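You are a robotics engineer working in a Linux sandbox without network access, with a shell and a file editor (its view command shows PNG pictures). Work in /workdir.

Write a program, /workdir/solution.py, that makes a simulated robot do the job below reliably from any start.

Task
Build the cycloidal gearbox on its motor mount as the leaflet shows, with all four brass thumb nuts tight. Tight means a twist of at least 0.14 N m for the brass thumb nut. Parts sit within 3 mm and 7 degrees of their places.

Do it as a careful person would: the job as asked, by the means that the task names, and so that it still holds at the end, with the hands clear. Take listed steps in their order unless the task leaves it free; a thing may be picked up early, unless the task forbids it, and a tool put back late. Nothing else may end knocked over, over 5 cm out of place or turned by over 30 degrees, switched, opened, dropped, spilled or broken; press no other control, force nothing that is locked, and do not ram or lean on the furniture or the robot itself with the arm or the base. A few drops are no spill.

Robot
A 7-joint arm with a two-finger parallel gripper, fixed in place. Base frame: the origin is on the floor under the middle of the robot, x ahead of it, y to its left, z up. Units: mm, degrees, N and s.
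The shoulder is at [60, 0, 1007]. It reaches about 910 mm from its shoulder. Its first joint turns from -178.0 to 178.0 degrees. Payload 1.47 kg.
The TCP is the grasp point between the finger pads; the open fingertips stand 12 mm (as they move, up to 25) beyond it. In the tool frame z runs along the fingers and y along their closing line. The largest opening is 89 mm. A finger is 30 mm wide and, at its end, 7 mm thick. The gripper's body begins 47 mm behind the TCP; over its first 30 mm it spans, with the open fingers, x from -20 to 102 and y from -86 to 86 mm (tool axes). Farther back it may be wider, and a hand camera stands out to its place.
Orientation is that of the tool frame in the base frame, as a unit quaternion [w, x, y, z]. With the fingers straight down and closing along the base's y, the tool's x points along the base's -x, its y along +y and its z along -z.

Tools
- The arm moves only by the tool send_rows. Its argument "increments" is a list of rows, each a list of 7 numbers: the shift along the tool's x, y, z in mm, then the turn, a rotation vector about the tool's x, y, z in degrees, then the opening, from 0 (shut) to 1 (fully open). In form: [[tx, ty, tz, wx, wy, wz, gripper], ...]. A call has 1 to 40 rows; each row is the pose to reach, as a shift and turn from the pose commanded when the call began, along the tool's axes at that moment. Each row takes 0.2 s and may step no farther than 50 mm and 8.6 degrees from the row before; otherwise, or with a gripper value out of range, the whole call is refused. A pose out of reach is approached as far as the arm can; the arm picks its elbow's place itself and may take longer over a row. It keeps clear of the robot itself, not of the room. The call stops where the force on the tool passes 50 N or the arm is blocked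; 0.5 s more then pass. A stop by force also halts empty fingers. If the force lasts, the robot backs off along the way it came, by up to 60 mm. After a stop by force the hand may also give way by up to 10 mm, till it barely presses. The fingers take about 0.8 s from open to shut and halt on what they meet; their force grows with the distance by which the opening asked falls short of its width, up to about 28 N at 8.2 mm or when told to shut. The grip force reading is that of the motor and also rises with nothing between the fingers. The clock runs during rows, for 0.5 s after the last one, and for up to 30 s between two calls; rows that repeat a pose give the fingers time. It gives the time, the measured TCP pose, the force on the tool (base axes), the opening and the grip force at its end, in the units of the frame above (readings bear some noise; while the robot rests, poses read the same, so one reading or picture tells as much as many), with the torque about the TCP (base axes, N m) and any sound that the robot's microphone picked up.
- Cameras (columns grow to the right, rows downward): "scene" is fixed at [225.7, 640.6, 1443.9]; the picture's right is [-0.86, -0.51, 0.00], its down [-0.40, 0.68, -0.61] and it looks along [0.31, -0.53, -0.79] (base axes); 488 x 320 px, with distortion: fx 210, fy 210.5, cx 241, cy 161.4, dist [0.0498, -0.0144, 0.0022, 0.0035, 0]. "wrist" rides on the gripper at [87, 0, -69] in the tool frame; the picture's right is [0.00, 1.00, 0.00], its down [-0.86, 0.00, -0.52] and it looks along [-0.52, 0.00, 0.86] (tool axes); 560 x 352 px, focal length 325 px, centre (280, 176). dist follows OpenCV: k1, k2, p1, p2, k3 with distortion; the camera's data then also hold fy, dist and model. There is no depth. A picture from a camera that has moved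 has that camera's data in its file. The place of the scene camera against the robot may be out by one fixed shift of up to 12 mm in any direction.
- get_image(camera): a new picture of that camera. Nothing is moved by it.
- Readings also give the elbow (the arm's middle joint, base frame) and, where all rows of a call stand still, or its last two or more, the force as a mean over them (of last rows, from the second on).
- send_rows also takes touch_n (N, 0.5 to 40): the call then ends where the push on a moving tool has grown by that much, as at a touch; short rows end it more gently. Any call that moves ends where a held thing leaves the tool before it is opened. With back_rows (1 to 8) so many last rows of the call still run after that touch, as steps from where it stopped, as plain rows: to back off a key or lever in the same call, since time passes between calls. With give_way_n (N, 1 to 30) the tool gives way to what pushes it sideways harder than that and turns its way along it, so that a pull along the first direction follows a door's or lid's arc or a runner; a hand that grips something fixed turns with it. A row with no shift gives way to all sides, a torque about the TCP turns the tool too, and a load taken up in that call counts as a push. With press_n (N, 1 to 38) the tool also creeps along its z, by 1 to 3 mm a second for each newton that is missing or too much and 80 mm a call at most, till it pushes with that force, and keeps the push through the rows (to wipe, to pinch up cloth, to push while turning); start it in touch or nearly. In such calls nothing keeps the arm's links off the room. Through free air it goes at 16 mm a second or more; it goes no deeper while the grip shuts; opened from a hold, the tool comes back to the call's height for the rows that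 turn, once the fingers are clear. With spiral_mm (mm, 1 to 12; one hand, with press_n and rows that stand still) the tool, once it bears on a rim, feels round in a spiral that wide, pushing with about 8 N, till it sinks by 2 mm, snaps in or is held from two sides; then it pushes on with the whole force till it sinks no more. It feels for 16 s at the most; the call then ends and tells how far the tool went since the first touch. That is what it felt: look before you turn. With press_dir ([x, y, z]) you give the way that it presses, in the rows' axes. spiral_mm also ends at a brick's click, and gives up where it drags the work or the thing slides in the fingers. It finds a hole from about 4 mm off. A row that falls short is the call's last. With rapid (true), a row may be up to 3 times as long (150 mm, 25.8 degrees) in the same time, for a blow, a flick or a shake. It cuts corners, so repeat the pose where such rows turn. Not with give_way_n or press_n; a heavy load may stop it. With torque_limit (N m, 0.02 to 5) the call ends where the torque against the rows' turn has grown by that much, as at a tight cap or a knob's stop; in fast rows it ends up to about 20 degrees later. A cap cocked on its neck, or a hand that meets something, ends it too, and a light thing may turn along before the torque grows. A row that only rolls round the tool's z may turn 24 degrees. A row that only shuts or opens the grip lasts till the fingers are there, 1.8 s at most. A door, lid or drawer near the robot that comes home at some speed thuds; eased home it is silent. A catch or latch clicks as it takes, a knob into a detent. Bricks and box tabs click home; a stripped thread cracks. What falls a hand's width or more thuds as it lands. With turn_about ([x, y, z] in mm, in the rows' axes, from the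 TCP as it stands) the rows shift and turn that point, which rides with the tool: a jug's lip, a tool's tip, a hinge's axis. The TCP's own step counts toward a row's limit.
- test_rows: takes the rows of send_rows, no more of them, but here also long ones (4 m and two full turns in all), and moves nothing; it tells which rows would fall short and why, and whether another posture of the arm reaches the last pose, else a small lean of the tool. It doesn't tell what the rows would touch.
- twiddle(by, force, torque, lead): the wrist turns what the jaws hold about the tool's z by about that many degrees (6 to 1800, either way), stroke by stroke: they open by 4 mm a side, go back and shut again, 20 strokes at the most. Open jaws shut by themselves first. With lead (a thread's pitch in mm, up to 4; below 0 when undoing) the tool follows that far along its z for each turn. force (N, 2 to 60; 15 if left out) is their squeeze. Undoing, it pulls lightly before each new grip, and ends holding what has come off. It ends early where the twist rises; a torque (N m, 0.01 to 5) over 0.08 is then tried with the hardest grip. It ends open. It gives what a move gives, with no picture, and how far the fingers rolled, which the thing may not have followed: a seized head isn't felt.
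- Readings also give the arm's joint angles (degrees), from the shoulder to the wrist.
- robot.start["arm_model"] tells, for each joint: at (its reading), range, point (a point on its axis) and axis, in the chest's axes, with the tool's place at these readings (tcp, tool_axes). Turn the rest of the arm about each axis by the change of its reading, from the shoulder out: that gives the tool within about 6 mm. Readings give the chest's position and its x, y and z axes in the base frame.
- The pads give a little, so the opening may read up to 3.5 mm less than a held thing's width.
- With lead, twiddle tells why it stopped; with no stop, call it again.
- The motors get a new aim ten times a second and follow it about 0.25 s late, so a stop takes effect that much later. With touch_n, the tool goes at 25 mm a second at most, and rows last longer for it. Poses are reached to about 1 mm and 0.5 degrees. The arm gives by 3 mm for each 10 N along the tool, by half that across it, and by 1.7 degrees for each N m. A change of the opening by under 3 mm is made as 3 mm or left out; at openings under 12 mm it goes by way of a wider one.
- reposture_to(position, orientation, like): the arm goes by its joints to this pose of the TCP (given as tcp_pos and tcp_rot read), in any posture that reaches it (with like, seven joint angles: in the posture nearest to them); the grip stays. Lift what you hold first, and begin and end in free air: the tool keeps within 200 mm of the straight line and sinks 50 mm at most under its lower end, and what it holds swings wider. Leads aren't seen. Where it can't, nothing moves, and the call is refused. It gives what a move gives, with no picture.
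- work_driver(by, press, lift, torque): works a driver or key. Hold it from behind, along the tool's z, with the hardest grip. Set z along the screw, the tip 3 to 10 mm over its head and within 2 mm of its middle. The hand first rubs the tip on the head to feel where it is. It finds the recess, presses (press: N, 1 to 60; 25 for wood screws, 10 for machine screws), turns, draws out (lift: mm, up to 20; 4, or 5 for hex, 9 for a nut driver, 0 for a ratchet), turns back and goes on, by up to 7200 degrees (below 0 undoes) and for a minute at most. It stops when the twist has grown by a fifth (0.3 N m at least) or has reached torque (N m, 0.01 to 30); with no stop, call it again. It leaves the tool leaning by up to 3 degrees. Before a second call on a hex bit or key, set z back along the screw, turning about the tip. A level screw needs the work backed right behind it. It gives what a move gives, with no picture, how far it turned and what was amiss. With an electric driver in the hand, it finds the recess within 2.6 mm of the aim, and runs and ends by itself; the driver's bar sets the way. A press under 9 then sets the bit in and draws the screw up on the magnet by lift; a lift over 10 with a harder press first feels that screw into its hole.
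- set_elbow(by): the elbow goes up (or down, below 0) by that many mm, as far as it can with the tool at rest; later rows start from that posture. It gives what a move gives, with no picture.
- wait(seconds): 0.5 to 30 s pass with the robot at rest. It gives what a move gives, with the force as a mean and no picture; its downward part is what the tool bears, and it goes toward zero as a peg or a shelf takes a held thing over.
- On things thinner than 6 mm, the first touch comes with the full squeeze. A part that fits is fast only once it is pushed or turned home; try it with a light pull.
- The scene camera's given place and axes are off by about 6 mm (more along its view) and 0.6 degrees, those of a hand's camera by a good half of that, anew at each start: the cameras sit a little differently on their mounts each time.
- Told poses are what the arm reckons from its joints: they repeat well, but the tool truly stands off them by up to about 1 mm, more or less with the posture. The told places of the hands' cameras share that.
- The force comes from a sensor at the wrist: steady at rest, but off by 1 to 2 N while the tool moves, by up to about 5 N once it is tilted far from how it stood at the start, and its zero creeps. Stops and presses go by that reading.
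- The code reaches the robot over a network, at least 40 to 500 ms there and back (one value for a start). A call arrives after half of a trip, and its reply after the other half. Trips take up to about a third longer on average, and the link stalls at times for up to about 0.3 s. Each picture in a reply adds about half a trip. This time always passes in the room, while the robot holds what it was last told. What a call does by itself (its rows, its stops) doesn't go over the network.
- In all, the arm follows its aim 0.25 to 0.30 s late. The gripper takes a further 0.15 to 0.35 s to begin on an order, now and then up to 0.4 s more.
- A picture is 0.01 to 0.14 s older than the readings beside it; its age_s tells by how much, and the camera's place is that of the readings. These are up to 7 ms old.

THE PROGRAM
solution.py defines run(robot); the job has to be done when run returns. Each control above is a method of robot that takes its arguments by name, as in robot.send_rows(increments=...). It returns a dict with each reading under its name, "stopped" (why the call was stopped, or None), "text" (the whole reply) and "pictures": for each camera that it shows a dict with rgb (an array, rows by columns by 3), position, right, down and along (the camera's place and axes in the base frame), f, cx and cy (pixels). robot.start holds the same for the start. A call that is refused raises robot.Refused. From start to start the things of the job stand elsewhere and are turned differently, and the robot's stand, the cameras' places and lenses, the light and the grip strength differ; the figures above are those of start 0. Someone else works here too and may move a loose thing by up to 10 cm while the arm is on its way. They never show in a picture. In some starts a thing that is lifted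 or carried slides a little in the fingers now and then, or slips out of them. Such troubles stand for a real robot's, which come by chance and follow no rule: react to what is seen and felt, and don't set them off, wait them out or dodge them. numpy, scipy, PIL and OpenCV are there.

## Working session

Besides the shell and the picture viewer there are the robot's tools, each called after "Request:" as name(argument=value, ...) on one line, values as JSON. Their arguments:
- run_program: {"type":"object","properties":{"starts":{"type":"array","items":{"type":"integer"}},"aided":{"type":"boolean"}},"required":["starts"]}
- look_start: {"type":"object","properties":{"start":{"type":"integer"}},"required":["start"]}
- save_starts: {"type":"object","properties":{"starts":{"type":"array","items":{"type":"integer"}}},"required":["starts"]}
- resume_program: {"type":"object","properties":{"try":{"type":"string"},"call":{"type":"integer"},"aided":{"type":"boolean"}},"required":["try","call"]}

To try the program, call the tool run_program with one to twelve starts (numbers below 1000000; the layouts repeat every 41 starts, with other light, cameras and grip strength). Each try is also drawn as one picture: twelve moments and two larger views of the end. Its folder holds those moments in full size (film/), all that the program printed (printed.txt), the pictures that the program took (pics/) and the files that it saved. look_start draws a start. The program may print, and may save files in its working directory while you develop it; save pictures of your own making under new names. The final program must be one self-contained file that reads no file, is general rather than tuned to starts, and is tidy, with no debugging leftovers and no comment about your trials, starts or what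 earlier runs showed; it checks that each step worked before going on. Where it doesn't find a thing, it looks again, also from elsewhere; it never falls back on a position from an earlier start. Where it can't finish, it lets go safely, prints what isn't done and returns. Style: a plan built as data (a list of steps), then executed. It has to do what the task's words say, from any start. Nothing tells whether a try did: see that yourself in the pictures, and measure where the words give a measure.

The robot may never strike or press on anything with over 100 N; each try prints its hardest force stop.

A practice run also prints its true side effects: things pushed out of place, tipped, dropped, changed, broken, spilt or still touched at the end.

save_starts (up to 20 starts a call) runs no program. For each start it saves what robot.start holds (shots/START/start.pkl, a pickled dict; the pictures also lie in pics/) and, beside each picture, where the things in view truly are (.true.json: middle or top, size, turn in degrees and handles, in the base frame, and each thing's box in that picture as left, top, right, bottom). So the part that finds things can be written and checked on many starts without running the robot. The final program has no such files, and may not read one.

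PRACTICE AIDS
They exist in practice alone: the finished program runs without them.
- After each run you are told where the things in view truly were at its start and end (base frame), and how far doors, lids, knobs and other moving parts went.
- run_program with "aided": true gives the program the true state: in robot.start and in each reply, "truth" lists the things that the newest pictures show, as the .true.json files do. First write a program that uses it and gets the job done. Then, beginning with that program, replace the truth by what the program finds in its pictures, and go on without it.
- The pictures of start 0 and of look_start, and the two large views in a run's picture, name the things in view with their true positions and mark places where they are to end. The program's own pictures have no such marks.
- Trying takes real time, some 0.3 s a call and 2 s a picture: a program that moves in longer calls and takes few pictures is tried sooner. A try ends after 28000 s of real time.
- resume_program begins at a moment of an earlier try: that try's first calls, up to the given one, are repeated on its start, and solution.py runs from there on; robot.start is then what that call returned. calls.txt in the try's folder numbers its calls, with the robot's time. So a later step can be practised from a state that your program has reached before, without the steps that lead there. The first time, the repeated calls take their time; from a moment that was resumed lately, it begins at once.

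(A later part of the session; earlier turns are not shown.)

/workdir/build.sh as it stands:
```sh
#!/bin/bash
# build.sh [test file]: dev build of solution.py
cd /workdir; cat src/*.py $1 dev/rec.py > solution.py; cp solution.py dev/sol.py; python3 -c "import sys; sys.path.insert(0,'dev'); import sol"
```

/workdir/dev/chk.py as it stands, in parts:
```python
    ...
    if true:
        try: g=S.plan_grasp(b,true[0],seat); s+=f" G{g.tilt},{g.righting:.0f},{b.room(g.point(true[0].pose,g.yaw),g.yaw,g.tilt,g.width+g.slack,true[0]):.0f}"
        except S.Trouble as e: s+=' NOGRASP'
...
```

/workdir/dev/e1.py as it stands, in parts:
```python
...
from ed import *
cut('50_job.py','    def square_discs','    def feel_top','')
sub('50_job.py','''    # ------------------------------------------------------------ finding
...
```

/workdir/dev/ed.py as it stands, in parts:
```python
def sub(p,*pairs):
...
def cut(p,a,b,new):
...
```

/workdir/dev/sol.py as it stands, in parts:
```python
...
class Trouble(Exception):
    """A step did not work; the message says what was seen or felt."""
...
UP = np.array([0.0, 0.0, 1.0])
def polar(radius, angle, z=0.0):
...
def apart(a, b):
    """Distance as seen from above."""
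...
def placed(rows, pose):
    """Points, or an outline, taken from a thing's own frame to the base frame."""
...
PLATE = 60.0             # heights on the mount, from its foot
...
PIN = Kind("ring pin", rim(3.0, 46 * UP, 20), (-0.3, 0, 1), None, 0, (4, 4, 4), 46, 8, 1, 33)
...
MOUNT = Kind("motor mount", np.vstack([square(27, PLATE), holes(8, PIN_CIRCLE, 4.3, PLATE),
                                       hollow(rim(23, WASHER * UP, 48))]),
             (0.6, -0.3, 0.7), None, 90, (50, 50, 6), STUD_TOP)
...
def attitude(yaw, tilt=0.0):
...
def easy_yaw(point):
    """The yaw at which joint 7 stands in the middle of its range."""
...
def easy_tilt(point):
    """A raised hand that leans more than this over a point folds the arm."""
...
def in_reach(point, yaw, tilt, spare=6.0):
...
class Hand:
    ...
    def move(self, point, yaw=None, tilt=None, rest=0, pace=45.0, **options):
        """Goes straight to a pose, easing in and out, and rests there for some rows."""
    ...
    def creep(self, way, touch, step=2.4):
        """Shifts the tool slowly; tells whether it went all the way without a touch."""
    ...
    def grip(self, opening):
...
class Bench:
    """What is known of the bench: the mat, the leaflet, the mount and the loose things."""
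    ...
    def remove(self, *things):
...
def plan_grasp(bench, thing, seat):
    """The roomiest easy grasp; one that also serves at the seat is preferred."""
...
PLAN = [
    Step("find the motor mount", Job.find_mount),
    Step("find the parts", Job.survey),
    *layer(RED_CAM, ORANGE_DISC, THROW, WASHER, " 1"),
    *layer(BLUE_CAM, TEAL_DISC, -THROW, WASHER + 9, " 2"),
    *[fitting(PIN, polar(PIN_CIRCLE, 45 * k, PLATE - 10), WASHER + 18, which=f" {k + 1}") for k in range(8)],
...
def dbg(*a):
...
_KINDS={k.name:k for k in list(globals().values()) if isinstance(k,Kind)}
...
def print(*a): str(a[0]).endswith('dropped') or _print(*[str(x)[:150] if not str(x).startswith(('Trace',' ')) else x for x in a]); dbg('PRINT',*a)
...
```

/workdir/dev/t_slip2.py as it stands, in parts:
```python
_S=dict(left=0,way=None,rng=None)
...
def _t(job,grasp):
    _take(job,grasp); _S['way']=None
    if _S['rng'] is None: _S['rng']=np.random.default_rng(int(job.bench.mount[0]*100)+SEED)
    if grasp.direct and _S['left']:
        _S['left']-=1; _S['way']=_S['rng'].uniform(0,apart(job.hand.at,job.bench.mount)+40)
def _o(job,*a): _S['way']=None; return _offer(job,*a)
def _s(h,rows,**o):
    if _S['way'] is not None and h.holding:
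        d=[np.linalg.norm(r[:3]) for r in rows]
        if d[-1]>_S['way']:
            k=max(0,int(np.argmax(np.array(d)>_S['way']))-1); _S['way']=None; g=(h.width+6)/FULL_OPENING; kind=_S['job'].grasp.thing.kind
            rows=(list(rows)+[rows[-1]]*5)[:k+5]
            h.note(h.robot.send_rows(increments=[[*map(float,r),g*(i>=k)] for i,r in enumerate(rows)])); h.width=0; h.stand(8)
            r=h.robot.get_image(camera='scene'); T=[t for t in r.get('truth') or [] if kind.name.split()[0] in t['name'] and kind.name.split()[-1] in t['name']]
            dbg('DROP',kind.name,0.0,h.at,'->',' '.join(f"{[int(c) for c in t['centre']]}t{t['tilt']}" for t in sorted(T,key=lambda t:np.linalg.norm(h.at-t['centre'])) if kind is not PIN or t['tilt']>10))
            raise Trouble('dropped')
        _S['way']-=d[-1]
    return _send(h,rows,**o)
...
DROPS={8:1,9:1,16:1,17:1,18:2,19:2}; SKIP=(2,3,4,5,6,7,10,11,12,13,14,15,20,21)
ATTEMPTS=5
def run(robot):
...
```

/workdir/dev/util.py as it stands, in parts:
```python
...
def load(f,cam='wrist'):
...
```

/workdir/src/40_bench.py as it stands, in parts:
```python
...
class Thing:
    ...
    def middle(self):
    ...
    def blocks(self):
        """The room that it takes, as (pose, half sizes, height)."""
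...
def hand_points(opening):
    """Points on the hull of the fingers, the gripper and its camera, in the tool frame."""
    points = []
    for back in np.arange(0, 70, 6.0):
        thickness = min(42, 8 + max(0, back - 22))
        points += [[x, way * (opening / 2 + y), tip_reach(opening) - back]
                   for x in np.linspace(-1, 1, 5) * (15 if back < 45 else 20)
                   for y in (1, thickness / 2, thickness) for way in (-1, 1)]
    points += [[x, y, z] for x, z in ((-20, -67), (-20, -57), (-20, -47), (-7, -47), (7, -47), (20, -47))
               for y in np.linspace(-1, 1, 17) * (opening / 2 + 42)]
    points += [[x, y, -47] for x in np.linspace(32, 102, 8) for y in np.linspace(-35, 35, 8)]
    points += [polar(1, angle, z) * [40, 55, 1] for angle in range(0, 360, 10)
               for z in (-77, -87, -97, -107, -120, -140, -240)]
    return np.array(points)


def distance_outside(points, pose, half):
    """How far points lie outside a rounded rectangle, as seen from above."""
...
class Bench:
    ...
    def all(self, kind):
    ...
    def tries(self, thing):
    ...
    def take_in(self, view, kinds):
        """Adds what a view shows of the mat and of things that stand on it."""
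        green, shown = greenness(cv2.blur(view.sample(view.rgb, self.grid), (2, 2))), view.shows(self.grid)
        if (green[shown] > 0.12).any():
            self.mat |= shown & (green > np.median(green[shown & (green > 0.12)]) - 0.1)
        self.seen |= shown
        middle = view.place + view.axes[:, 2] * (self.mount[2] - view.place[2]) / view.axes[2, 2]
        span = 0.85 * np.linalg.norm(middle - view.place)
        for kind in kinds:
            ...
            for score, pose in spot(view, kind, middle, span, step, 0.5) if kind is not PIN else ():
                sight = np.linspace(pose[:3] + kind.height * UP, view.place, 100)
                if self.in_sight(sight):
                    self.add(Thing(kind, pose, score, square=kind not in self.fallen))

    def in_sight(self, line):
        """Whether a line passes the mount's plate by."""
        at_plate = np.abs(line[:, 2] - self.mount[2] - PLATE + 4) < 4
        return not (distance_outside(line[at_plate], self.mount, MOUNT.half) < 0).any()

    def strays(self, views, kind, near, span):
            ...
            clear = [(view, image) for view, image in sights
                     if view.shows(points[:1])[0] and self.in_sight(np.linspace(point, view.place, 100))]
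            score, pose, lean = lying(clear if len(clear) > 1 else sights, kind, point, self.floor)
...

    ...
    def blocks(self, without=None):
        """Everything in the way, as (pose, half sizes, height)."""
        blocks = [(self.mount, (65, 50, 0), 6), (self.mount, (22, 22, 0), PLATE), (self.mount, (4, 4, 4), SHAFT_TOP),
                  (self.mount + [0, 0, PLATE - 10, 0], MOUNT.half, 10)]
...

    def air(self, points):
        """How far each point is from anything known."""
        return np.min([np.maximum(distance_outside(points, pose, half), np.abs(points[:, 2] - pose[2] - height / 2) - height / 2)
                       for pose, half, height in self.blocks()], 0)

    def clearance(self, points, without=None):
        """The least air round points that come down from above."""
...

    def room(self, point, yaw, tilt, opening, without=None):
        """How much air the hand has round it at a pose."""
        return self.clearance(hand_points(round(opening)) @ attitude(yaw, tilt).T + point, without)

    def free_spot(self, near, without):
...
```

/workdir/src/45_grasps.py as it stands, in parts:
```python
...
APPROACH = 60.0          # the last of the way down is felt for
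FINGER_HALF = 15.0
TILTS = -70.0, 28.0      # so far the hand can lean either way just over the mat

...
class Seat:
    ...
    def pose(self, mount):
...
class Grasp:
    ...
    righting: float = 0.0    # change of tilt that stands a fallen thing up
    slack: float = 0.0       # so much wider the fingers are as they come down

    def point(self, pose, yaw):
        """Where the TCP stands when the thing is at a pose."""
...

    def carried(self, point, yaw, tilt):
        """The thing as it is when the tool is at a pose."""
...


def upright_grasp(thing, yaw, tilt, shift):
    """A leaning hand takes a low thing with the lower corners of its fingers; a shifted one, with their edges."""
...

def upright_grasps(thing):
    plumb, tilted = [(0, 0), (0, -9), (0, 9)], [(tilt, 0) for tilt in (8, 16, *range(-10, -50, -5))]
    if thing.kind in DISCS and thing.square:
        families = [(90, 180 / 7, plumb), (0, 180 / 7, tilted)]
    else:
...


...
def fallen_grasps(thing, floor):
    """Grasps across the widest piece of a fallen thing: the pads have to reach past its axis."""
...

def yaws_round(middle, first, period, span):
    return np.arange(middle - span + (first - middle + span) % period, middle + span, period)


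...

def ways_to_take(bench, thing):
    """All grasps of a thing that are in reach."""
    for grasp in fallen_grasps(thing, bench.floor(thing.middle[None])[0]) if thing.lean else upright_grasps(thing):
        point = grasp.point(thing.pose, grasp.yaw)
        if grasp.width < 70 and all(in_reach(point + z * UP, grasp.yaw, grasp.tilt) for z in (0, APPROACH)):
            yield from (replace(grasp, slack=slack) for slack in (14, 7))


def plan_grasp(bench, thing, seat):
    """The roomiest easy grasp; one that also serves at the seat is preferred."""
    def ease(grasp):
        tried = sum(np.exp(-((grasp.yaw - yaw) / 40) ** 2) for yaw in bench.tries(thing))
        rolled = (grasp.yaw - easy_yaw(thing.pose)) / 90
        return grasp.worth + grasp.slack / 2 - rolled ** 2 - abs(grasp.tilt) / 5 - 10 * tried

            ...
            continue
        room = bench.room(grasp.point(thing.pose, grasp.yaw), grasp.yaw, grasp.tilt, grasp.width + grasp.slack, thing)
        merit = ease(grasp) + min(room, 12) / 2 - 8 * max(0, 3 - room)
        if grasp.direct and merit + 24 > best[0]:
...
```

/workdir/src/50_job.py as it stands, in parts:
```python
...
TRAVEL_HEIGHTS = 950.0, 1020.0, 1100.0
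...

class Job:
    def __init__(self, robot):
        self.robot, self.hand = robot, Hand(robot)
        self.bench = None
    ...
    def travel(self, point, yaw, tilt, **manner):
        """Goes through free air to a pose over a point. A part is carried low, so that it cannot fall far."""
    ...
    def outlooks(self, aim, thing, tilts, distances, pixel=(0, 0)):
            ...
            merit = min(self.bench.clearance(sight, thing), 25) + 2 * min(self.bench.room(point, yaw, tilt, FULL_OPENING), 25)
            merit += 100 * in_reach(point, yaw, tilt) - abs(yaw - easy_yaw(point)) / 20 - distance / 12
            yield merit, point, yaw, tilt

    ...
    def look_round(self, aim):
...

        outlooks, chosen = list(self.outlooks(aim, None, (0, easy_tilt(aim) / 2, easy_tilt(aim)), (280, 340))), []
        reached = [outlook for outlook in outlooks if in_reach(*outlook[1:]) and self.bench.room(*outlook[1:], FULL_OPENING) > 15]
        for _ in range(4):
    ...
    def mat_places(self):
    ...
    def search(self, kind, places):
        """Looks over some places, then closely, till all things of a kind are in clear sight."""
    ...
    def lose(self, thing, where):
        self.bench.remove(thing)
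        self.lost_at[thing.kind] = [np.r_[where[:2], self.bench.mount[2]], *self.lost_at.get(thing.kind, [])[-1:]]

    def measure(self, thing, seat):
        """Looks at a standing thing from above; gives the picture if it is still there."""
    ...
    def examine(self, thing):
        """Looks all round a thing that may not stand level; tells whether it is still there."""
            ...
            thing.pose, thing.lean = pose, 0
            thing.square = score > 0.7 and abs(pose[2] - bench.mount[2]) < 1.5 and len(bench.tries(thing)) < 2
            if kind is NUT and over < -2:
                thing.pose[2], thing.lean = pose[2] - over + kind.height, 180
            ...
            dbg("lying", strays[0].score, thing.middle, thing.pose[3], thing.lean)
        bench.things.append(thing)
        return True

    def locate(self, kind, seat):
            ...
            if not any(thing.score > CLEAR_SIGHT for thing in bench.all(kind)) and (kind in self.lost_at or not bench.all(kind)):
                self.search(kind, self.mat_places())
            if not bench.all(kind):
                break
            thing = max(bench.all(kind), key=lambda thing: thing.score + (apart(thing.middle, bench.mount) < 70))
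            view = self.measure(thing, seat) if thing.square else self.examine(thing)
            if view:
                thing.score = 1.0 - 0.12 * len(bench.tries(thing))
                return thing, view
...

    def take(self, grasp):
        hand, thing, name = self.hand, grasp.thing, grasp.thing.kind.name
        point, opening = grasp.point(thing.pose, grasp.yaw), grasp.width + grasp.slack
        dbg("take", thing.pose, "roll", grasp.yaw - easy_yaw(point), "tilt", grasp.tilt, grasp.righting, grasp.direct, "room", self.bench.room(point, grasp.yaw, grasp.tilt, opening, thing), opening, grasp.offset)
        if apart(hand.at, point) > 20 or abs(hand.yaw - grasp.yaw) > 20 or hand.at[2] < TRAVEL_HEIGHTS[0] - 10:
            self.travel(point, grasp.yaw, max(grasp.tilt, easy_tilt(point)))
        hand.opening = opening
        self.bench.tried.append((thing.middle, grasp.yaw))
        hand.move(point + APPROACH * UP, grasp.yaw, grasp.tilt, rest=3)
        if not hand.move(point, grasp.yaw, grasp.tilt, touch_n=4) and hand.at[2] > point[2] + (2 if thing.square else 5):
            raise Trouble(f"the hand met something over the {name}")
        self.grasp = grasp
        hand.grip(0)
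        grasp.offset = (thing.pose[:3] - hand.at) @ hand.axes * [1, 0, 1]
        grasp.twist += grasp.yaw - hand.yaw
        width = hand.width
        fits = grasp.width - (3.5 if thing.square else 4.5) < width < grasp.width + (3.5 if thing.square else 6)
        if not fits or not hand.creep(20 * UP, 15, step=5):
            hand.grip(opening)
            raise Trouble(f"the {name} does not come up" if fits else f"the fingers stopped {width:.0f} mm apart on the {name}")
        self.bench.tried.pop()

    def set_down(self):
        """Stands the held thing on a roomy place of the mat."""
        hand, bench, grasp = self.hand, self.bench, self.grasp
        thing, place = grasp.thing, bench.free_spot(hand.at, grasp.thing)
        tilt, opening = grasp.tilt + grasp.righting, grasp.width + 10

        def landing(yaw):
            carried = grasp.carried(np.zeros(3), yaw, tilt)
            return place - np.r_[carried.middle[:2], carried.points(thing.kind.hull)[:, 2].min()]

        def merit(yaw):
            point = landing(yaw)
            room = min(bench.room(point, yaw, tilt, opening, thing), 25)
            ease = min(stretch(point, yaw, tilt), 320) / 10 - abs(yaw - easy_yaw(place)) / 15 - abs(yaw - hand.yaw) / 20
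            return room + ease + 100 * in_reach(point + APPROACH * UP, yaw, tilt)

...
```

View /workdir/pics/a.png

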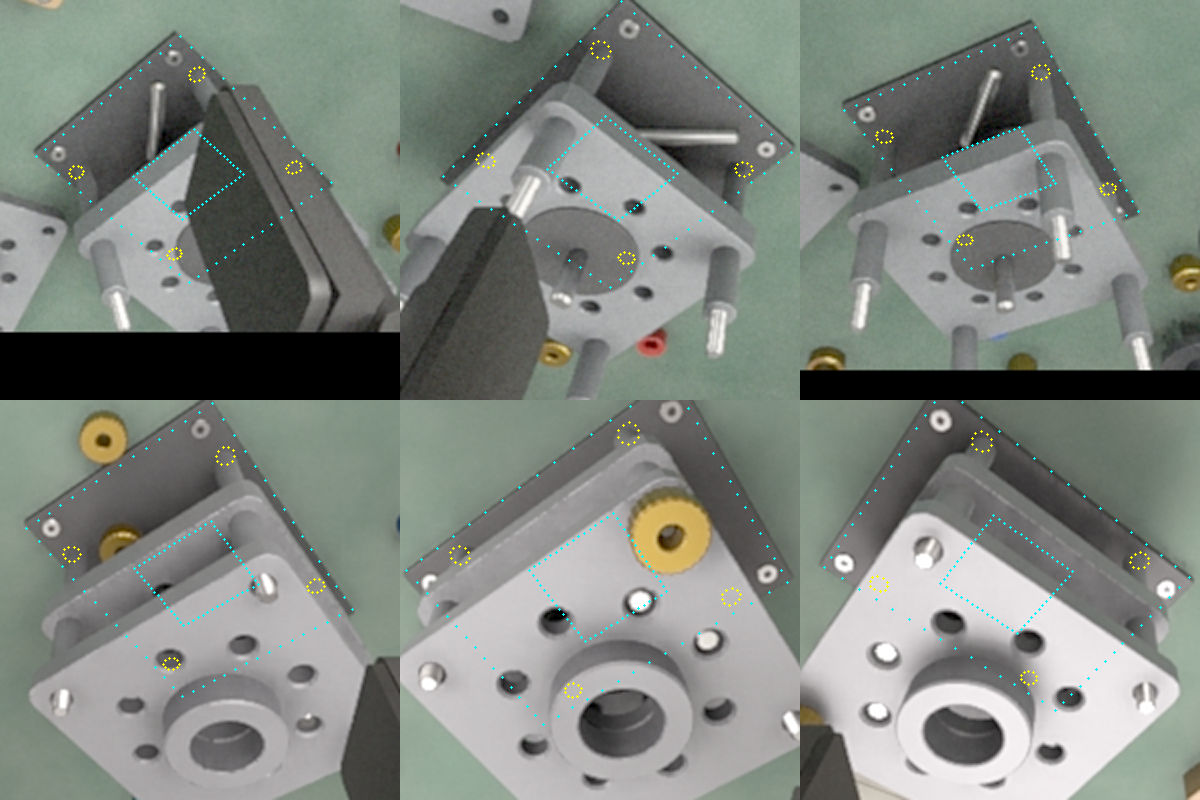

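```bash
cd /workdir && python3 - <<'EOF'
import sys; sys.path.insert(0,'dev')
from ed import *
sub('40_bench.py',
'thickness = min(42, 8 + max(0, back - 22))','thickness = np.interp(back, [0, 6, 27, 56], [8, 13, 13, 42])',
'''                sight = np.linspace(pose[:3] + kind.height * UP, view.place, 100)
                if self.in_sight(sight):
''','''                if self.past_plate(pose[:3] + kind.height * UP, view.place) > 0:
''',
'''    def in_sight(self, line):
        """Whether a line passes the mount's plate by."""
        at_plate = np.abs(line[:, 2] - self.mount[2] - PLATE + 4) < 4
        return not (distance_outside(line[at_plate], self.mount, MOUNT.half) < 0).any()
''','''    def past_plate(self, start, end):
        """By how much a line passes the mount's plate."""
        line = np.linspace(start, end, 100)
        at_plate = np.abs(line[:, 2] - self.mount[2] - PLATE + 4) < 4
        return distance_outside(line[at_plate], self.mount, MOUNT.half).min(initial=np.inf)

    def covers(self, points):
        """Whether the mount's plate is over any of these points."""
        low = points[..., 2] < self.mount[2] + PLATE / 2
        return bool(np.any(low & (distance_outside(points, self.mount, MOUNT.half) < 4)))
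''',
'self.in_sight(np.linspace(point, view.place, 100))','self.past_plate(point, view.place) > 0',
'(self.mount, (65, 50, 0), 6)','(self.mount, (68, 52, 0), 5)',
'''    def air(self, points):''','''    def air(self, points, without=None):''',
'''                       for pose, half, height in self.blocks()], 0)

    def clearance''','''                       for pose, half, height in self.blocks(without)], 0)

    def clearance''',
'''    def room(self, point, yaw, tilt, opening, without=None):
        """How much air the hand has round it at a pose."""
        return self.clearance(hand_points(round(opening)) @ attitude(yaw, tilt).T + point, without)
''','''    def room(self, point, yaw, tilt, opening, without=None, sidestep=0):
        """How much air the hand has round it on its way to a pose: down, and then by a sidestep against its yaw."""
        points = hand_points(round(opening)) @ attitude(yaw, tilt).T + point
        level = [self.air(points + polar(way * np.sign(sidestep), yaw), without).min()
                 for way in range(0, abs(sidestep), 15)]
        return min([self.clearance(points + polar(sidestep, yaw), without), *level])
''')
sub('45_grasps.py',
'''FINGER_HALF = 15.0
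''','''SIDESTEP = 60            # the level way by which the fingers get under the mount's plate
FINGER_HALF = 15.0
''',
'''    slack: float = 0.0       # so much wider the fingers are as they come down
''','''    slack: float = 0.0       # so much wider the fingers are as they come down
    sidestep: int = 0
''',
'''    def carried(self''','''    def room(self, bench):
        return bench.room(self.point(self.thing.pose, self.yaw), self.yaw, self.tilt, self.width + self.slack,
                          self.thing, self.sidestep)

    def carried(self''',
'''def upright_grasps(thing):
    plumb, tilted = [(0, 0), (0, -9), (0, 9)], [(tilt, 0) for tilt in (8, 16, *range(-10, -50, -5))]
''','''def upright_grasps(thing):
    tilts = (8, 16, *range(-10, -50, -5)) if thing.square else (16, *range(-10, -80, -10))
    plumb, tilted = [(0, 0), (0, -9), (0, 9)], [(tilt, 0) for tilt in tilts]
''',
'''def yaws_round(''','''def end_grasps(thing, floor):
    """Grasps of a lying thing by its two ends."""
    block = Thing(replace(thing.kind, width=thing.kind.height, tips=1.3), np.r_[thing.middle[:2], floor, 0], square=False)
    for yaw, tilt in product(yaws_round(easy_yaw(thing.pose), thing.pose[3] + 90, 180, 162), range(0, -80, -10)):
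        grasp = upright_grasp(block, yaw, tilt, 0)
        offset = grasp.offset + (thing.pose - block.pose)[:3] @ attitude(yaw, tilt)
        yield replace(grasp, thing=thing, offset=offset, twist=thing.pose[3] - yaw)


def yaws_round(''',
'''        room = bench.room(grasp.point(thing.pose, grasp.yaw), grasp.yaw, grasp.tilt, grasp.width + grasp.slack, thing)
''','''        room = grasp.room(bench)
''')
cut('45_grasps.py','def ways_to_take','def plan_grasp','''def ways_to_take(bench, thing):
    """All grasps of a thing that are in reach."""
    floor, covered = bench.floor(thing.middle[None])[0], bench.covers(thing.points(thing.kind.hull))
    grasps = list(fallen_grasps(thing, floor) if thing.lean else upright_grasps(thing))
    for grasp in grasps + list(end_grasps(thing, floor) if abs(thing.lean - 90) < 20 else ()):
        point = grasp.point(thing.pose, grasp.yaw)
        sidestep = covered * max(SIDESTEP, -SIDESTEP, key=lambda way: apart(point + polar(way, grasp.yaw), bench.mount))
        stations = point, point + polar(sidestep, grasp.yaw, APPROACH)
        if grasp.width < 70 and all(in_reach(station, grasp.yaw, grasp.tilt) for station in stations):
            yield from (replace(grasp, slack=slack, sidestep=sidestep, direct=grasp.direct and not covered)
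                        for slack in (14, 7))


''')
sub('50_job.py',
'''            merit += 100 * in_reach(point, yaw, tilt) - abs(yaw - easy_yaw(point)) / 20 - distance / 12
            yield merit, point, yaw, tilt''','''            merit += 100 * in_reach(point, yaw, tilt) - abs(yaw - easy_yaw(point)) / 20 - distance / 12
            yield merit + 8 * min(self.bench.past_plate(aim, sight[-1]), 15), point, yaw, tilt''',
'''        outlooks, chosen = list(self.outlooks(aim, None, (0, easy_tilt(aim) / 2, easy_tilt(aim)), (280, 340))), []
''','''        tilts = (22, 11, 0) if self.bench.covers(aim) else np.linspace(0, easy_tilt(aim), 3)
        outlooks, chosen = list(self.outlooks(aim, None, tilts, (280, 340))), []
''',
'''        self.lost_at[thing.kind] = [np.r_[where[:2], self.bench.mount[2]], *self''','''        self.lost_at[thing.kind] = [np.r_[where[:2], self.bench.floor(where[None])], *self''',
'''            thing.square = score > 0.7 and abs(pose[2] - bench.mount[2]) < 1.5 and len(bench.tries(thing)) < 2
''','',
'''        bench.things.append(thing)
        return True
''','''        thing.square = not thing.lean and abs(thing.pose[2] - bench.mount[2]) < 2 and len(bench.tries(thing)) < 2
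        if thing.square:
            thing.pose[2] = bench.mount[2]
        bench.things.append(thing)
        return True
''',
'''                self.search(kind, self.mat_places())
''','''                last = self.lost_at.get(kind, [self.hand.at])[0]
                nooks = placed(NOOKS, bench.mount) if kind in bench.fallen else []
                self.search(kind, sorted([*self.mat_places(), *nooks], key=lambda place: apart(place, last)))
''',
'''            view = self.measure(thing, seat) if thing.square else self.examine(thing)
            if view:
''','''            there = thing.square or self.examine(thing)
            view = self.measure(thing, seat) if there and thing.square else None
            if view or (there and not thing.square):
''',
'''

class Job:''','''# Places on the mount and under its plate, where a part that slipped out may lie.
NOOKS = [PLATE * UP] + [polar(42, angle, 8) for angle in (0, 90, 180, 270)]


class Job:''')
cut('50_job.py','    def take(self, grasp):','    def set_down','''    def take(self, grasp):
        hand, thing, name = self.hand, grasp.thing, grasp.thing.kind.name
        point, opening = grasp.point(thing.pose, grasp.yaw), grasp.width + grasp.slack
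        outside = point + polar(grasp.sidestep, grasp.yaw)
        dbg("take", thing.pose, "roll", grasp.yaw - easy_yaw(point), "tilt", grasp.tilt, grasp.righting, grasp.direct, "room", grasp.room(self.bench), opening, grasp.offset, grasp.sidestep)
        if apart(hand.at, outside) > 20 or abs(hand.yaw - grasp.yaw) > 20 or hand.at[2] < TRAVEL_HEIGHTS[0] - 10:
            self.travel(outside, grasp.yaw, max(grasp.tilt, easy_tilt(point)))
        hand.opening = opening
        self.bench.tried.append((thing.middle, grasp.yaw))
        hand.move(outside + APPROACH * UP, grasp.yaw, grasp.tilt, rest=3)
        try:
            for station in (outside, point) if grasp.sidestep else (point,):
                arrived = hand.move(station, grasp.yaw, grasp.tilt, touch_n=4)
                if not arrived and np.linalg.norm(hand.at - station) > (2.5 if thing.square else 5):
                    raise Trouble(f"the hand met something on its way to the {name}")
            if thing.kind is PIN and thing.lean:
                hand.creep(-2 * UP, 2, step=0.7)
            self.close_on(grasp)
        finally:
            if grasp.sidestep:
                hand.move([*outside[:2], hand.at[2] + 8], touch_n=12)
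        if not hand.creep(20 * UP, 15, step=5):
            hand.grip(opening)
            raise Trouble(f"the {name} does not come up")
        self.bench.tried.pop()

    def close_on(self, grasp):
        hand, thing, self.grasp = self.hand, grasp.thing, grasp
        hand.grip(0)
        grasp.offset = np.where([1, 0, 1], (thing.pose[:3] - hand.at) @ hand.axes, grasp.offset)
        grasp.twist += grasp.yaw - hand.yaw
        width, (less, more) = hand.width, (3.5, 3.5) if thing.square else (4.5, 6)
        if not grasp.width - less < width < grasp.width + more:
            hand.grip(grasp.width + grasp.slack)
            raise Trouble(f"the fingers stopped {width:.0f} mm apart on the {thing.kind.name}")

''')
EOF
./build.sh; sed -i 's/b.room(g.point(true\[0\].pose,g.yaw),g.yaw,g.tilt,g.width+g.slack,true\[0\]):.0f}/g.room(b):.0f},w{g.width:.0f},s{g.sidestep}/' dev/chk.py; python3 dev/chk.py "ring pin" | tr '|' '\n' | grep -v ":t0" | tr '\n' '|'; cat dev/plan_all.py | head -30
```

```text
 1:t77 0.84 G0,0,0,w8,s-60 | 3:t90 0.88 G20,-90,11,w8,s0 | 6:t90 0.81/0.58 G20,-90,3,w8,s0 | 7:t90 0.77 G20,-90,10,w8,s0 | 10:t54 MISS | 13:t90 0.72 G20,-90,-0,w8,s-60 | 14:t90 0.75/0.59 G-10,0,3,w46,s0 | 15:t90 0.82 G-45,0,-4,w8,s60 | 16:t90 0.81/0.60 G28,-90,-0,w8,s0 | 19:t90 0.76/0.59 G28,-90,-1,w8,s0 | 24:t90 0.80 G0,0,17,w8,s0 | 27:t90 0.82 G-62,90,1,w8,s0 | 28:t90 0.64 G0,0,4,w46,s0 | 31:t78 0.62 G-30,0,2,w8,s60 | 35:t90 0.77 G0,0,20,w8,s0 | 36:t90 0.84 G20,-90,6,w8,s0 | 37:t90 0.83 G20,-90,7,w8,s0 | 38:t90 0.64 NOGRASP | 40:t90 0.78 G20,-90,1,w8,s0 | 41:t45 MISS | 42:t97 0.77 G20,-90,4,w8,s0 | 45:t90 0.90/0.60 G-62,90,9,w8,s0 | 46:t90 MISS/0.60|# offline: plan grasps for all parts in the cached surveys
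import sys; sys.path.insert(0,'/workdir/dev')
from util import *; import sol as S, time, os
D=pickle.load(open('/workdir/dev/survey.pkl','rb'))
for st in [int(x) for x in sys.argv[1:]]:
    P,lens,m,tr=D[st]; b=S.Bench(m); f=f'/tmp/bench{st}.pkl'
    if not os.path.exists(f):
        for p in P[9:]: b.take_in(S.View(p,lens,88.8),[k for k in S.LOOSE if k is not S.PIN])
        b.find_leaflet(); pickle.dump((b.mat,b.leaflet,[(t.kind.name,t.pose) for t in b.things]),open(f,'wb'))
    b.mat,b.leaflet,L=pickle.load(open(f,'rb')); b.things=[S.Thing(S._KINDS[a],p) for a,p in L]; out=[]; n=0; t0=time.time()
    for step in S.PLAN[2:]:
        seat=step.arguments[0]
        if seat.kind is S.PIN: r=b.all(S.RACK)[0]; th=S.Thing(S.PIN,np.r_[S.placed(S.RACK_HOLES[n],r.pose),r.pose[3]]); n+=1
        else: th=b.all(seat.kind)[0]
        try:
            g=S.plan_grasp(b,th,seat); room=b.room(g.point(th.pose,g.yaw),g.yaw,g.tilt,g.opening,th)
            if g.tilt or room<8 or not g.direct: out.append(f"{th.kind.name[-5:]} r{S.apart(th.pose,S.SHOULDER):.0f} t{g.tilt} roll{g.yaw-S.easy_yaw(th.pose):.0f} room{room:.0f}{'' if g.direct else ' R'}")
        except S.Trouble as e: out.append(str(e))
        b.remove(th); b.built.append(S.Thing(seat.kind,seat.pose(m)))
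    print(st,round(time.time()-t0),'; '.join(out))
```

```bash
cd /workdir && cat > dev/plan_all.py <<'EOF'
# offline: plan grasps for all parts in the benches of earlier runs
import sys; sys.path.insert(0,'/workdir/dev')
from util import *; import sol as S, time, os
from multiprocessing import Pool
F={}
for f in sorted(glob.glob('/workdir/runs/02[0-9]*/state_3?.pkl')+glob.glob('/workdir/runs/02[0-9]*/state_4?.pkl')): F[int(f.split('start')[1].split('/')[0])]=f
def one(st):
    d=pickle.load(open(F[st],'rb'))['bench']; b=S.Bench(d['mount']); b.mat,b.leaflet=d['mat'],d['leaflet']; m=b.mount
    b.things=[S.Thing(S._KINDS[a],p) for a,p,_ in d['things']]; out=[]
    for step in S.PLAN[2:]:
        seat=step.arguments[0]; seat=seat[-1] if isinstance(seat,list) else seat
        if seat.kind is S.PIN: r=b.all(S.RACK)[0]; th=S.Thing(S.PIN,np.r_[S.placed(b.racked.pop(0),r.pose),r.pose[3]])
        elif b.all(seat.kind): th=b.all(seat.kind)[0]
        else: th=None
        if th:
          try:
            g=S.plan_grasp(b,th,seat); room=g.room(b)
            if room<3 or not g.direct: out.append(f"{th.kind.name[-4:]} r{S.apart(th.pose,S.SHOULDER):.0f} t{g.tilt} m{room:.0f}{'' if g.direct else ' R'}")
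          except S.Trouble as e: out.append(str(e))
        b.remove(th); b.built.append(S.Thing(seat.kind,seat.pose(m)))
    return f"{st}: "+'; '.join(out)
with Pool(2) as p: print('\n'.join(x for x in p.map(one,sorted(F)) if not x.endswith(': ')))
EOF
time OMP_NUM_THREADS=1 python3 dev/plan_all.py
```

```text
1:  nut r642 t-5 m4 R
2: disc r735 t-10 m26 R;  pin r648 t0 m2
3: bush r717 t-5 m37 R
4: disc r762 t-15 m48 R
5:  cam r784 t-20 m17 R; bush r821 t-30 m27 R; disc r792 t-20 m72 R; ange r764 t-15 m20 R
6: bush r718 t-5 m49 R
7:  cam r776 t-20 m64 R; bush r774 t-20 m36 R;  cam r839 t-35 m79 R; ange r804 t-25 m26 R;  nut r746 t-10 m-1 R
8:  nut r428 t8 m4 R
10:  cam r817 t-30 m51 R;  nut r775 t-15 m22 R;  nut r755 t-10 m29 R;  nut r791 t-20 m54 R
11:  nut r734 t-5 m38 R
13:  cam r722 t-5 m17 R; bush r518 t-35 m4 R; bush r802 t-25 m64 R;  nut r715 t-5 m27 R;  nut r720 t-5 m15 R
15:  nut r788 t-20 m56 R
16:  cam r764 t-15 m60 R;  cam r725 t-5 m57 R;  nut r385 t8 m11 R
17: disc r787 t-20 m24 R; ange r773 t-15 m127 R;  nut r726 t-5 m24 R
19:  nut r362 t-40 m4 R
20: disc r484 t0 m-0 R;  nut r717 t-5 m19 R
22:  cam r518 t0 m9 R; disc r733 t-10 m85 R; ange r753 t-10 m62 R
23:  cam r752 t-10 m13 R; disc r758 t-15 m43 R;  nut r776 t-15 m37 R
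25:  cam r755 t-15 m12 R;  nut r427 t8 m11 R
28:  nut r422 t0 m3
31:  cam r562 t0 m3
33:  cam r761 t-15 m49 R;  pin r757 t-15 m9 R;  nut r717 t0 m11 R
34: bush r726 t-5 m11 R; ange r722 t-5 m54 R
real	2m19.171s
user	4m15.921s
sys	0m0.118s
```

```bash
cd /workdir && python3 - <<'EOF'
s=open('dev/t_slip2.py').read()
s=s.replace("_S['way']=_S['rng'].uniform(0,apart(job.hand.at,job.bench.mount)+40)","d=apart(job.hand.at,job.bench.mount); _S['way']=_S['rng'].uniform(0,d+40); _S['r']=_S['rng'].uniform(*NEAR) if NEAR else 0")
s=s.replace("        if d[-1]>_S['way']:\n","        if _S['r']:\n            near=[x for x,r in zip(d,rows) if apart(h.at+h.axes@r[:3],_S['job'].bench.mount)<_S['r']+12]; _S['way']=near[0]-0.01 if near else 1e9\n        if d[-1]>_S['way']:\n")
s=s[:s.index('SEED=0')]+'''SEED=1; NEAR=(45,85)
DROPS={8:2,9:2,16:1,18:2,19:2}; SKIP=(2,3,4,5,6,7,10,11,12,13,14,15,20,21)
'''+s[s.index('ATTEMPTS=5'):].replace('ATTEMPTS=5','ATTEMPTS=6')
open('dev/t_slip2.py','w').write(s)
EOF
cat > dev/dr.py <<'EOF'
# dr.py RUNPREFIX: one line per drop: where it landed (mount frame) and how the recovery went
import sys,re,glob,numpy as np
for f in sorted(glob.glob(f'/workdir/runs/{sys.argv[1]}*/log.txt')):
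    log=open(f).read(); M=np.array(re.search(r'mount \[([^\]]*)\]',log)[1].split(),float); out=[]
    c,s=np.cos(np.radians(M[3])),np.sin(np.radians(M[3]))
    for m in re.finditer(r'@(\d+) DROP ([a-z ]+) ([\d.]+) \[([^\]]*)\] ->(.*)',log):
        rest=log[m.end():]; e=re.search(r'@(\d+) (DROP|--- step|PRINT Not|PRINT The)',rest); seg=rest[:e.start()] if e else rest
        P=[(np.array(a.split(','),float)-M[:3],t) for a,t in re.findall(r'\[([^\]]*)\]t(\d+)',m[5])]
        P=[(p,t) for p,t in P if not (abs(p[2]-104.5)<1.5 and 'nut' in m[2])] 
        w=''.join(f"{p[0]*c+p[1]*s:.0f},{-p[0]*s+p[1]*c:.0f},{p[2]:.0f}t{t}" for p,t in P[:1])
        out.append(f"@{m[1]} {m[2][-4:].strip()} {w} {'.'*seg.count('set down')}{'!'*(seg.count('PRINT')-1)}{'FAIL' if 'FAILED' in seg else ''}")
    print(f.split('/')[3][9:],' | '.join(out))
EOF
./build.sh dev/t_slip2.py
```

```text
(no output)
```

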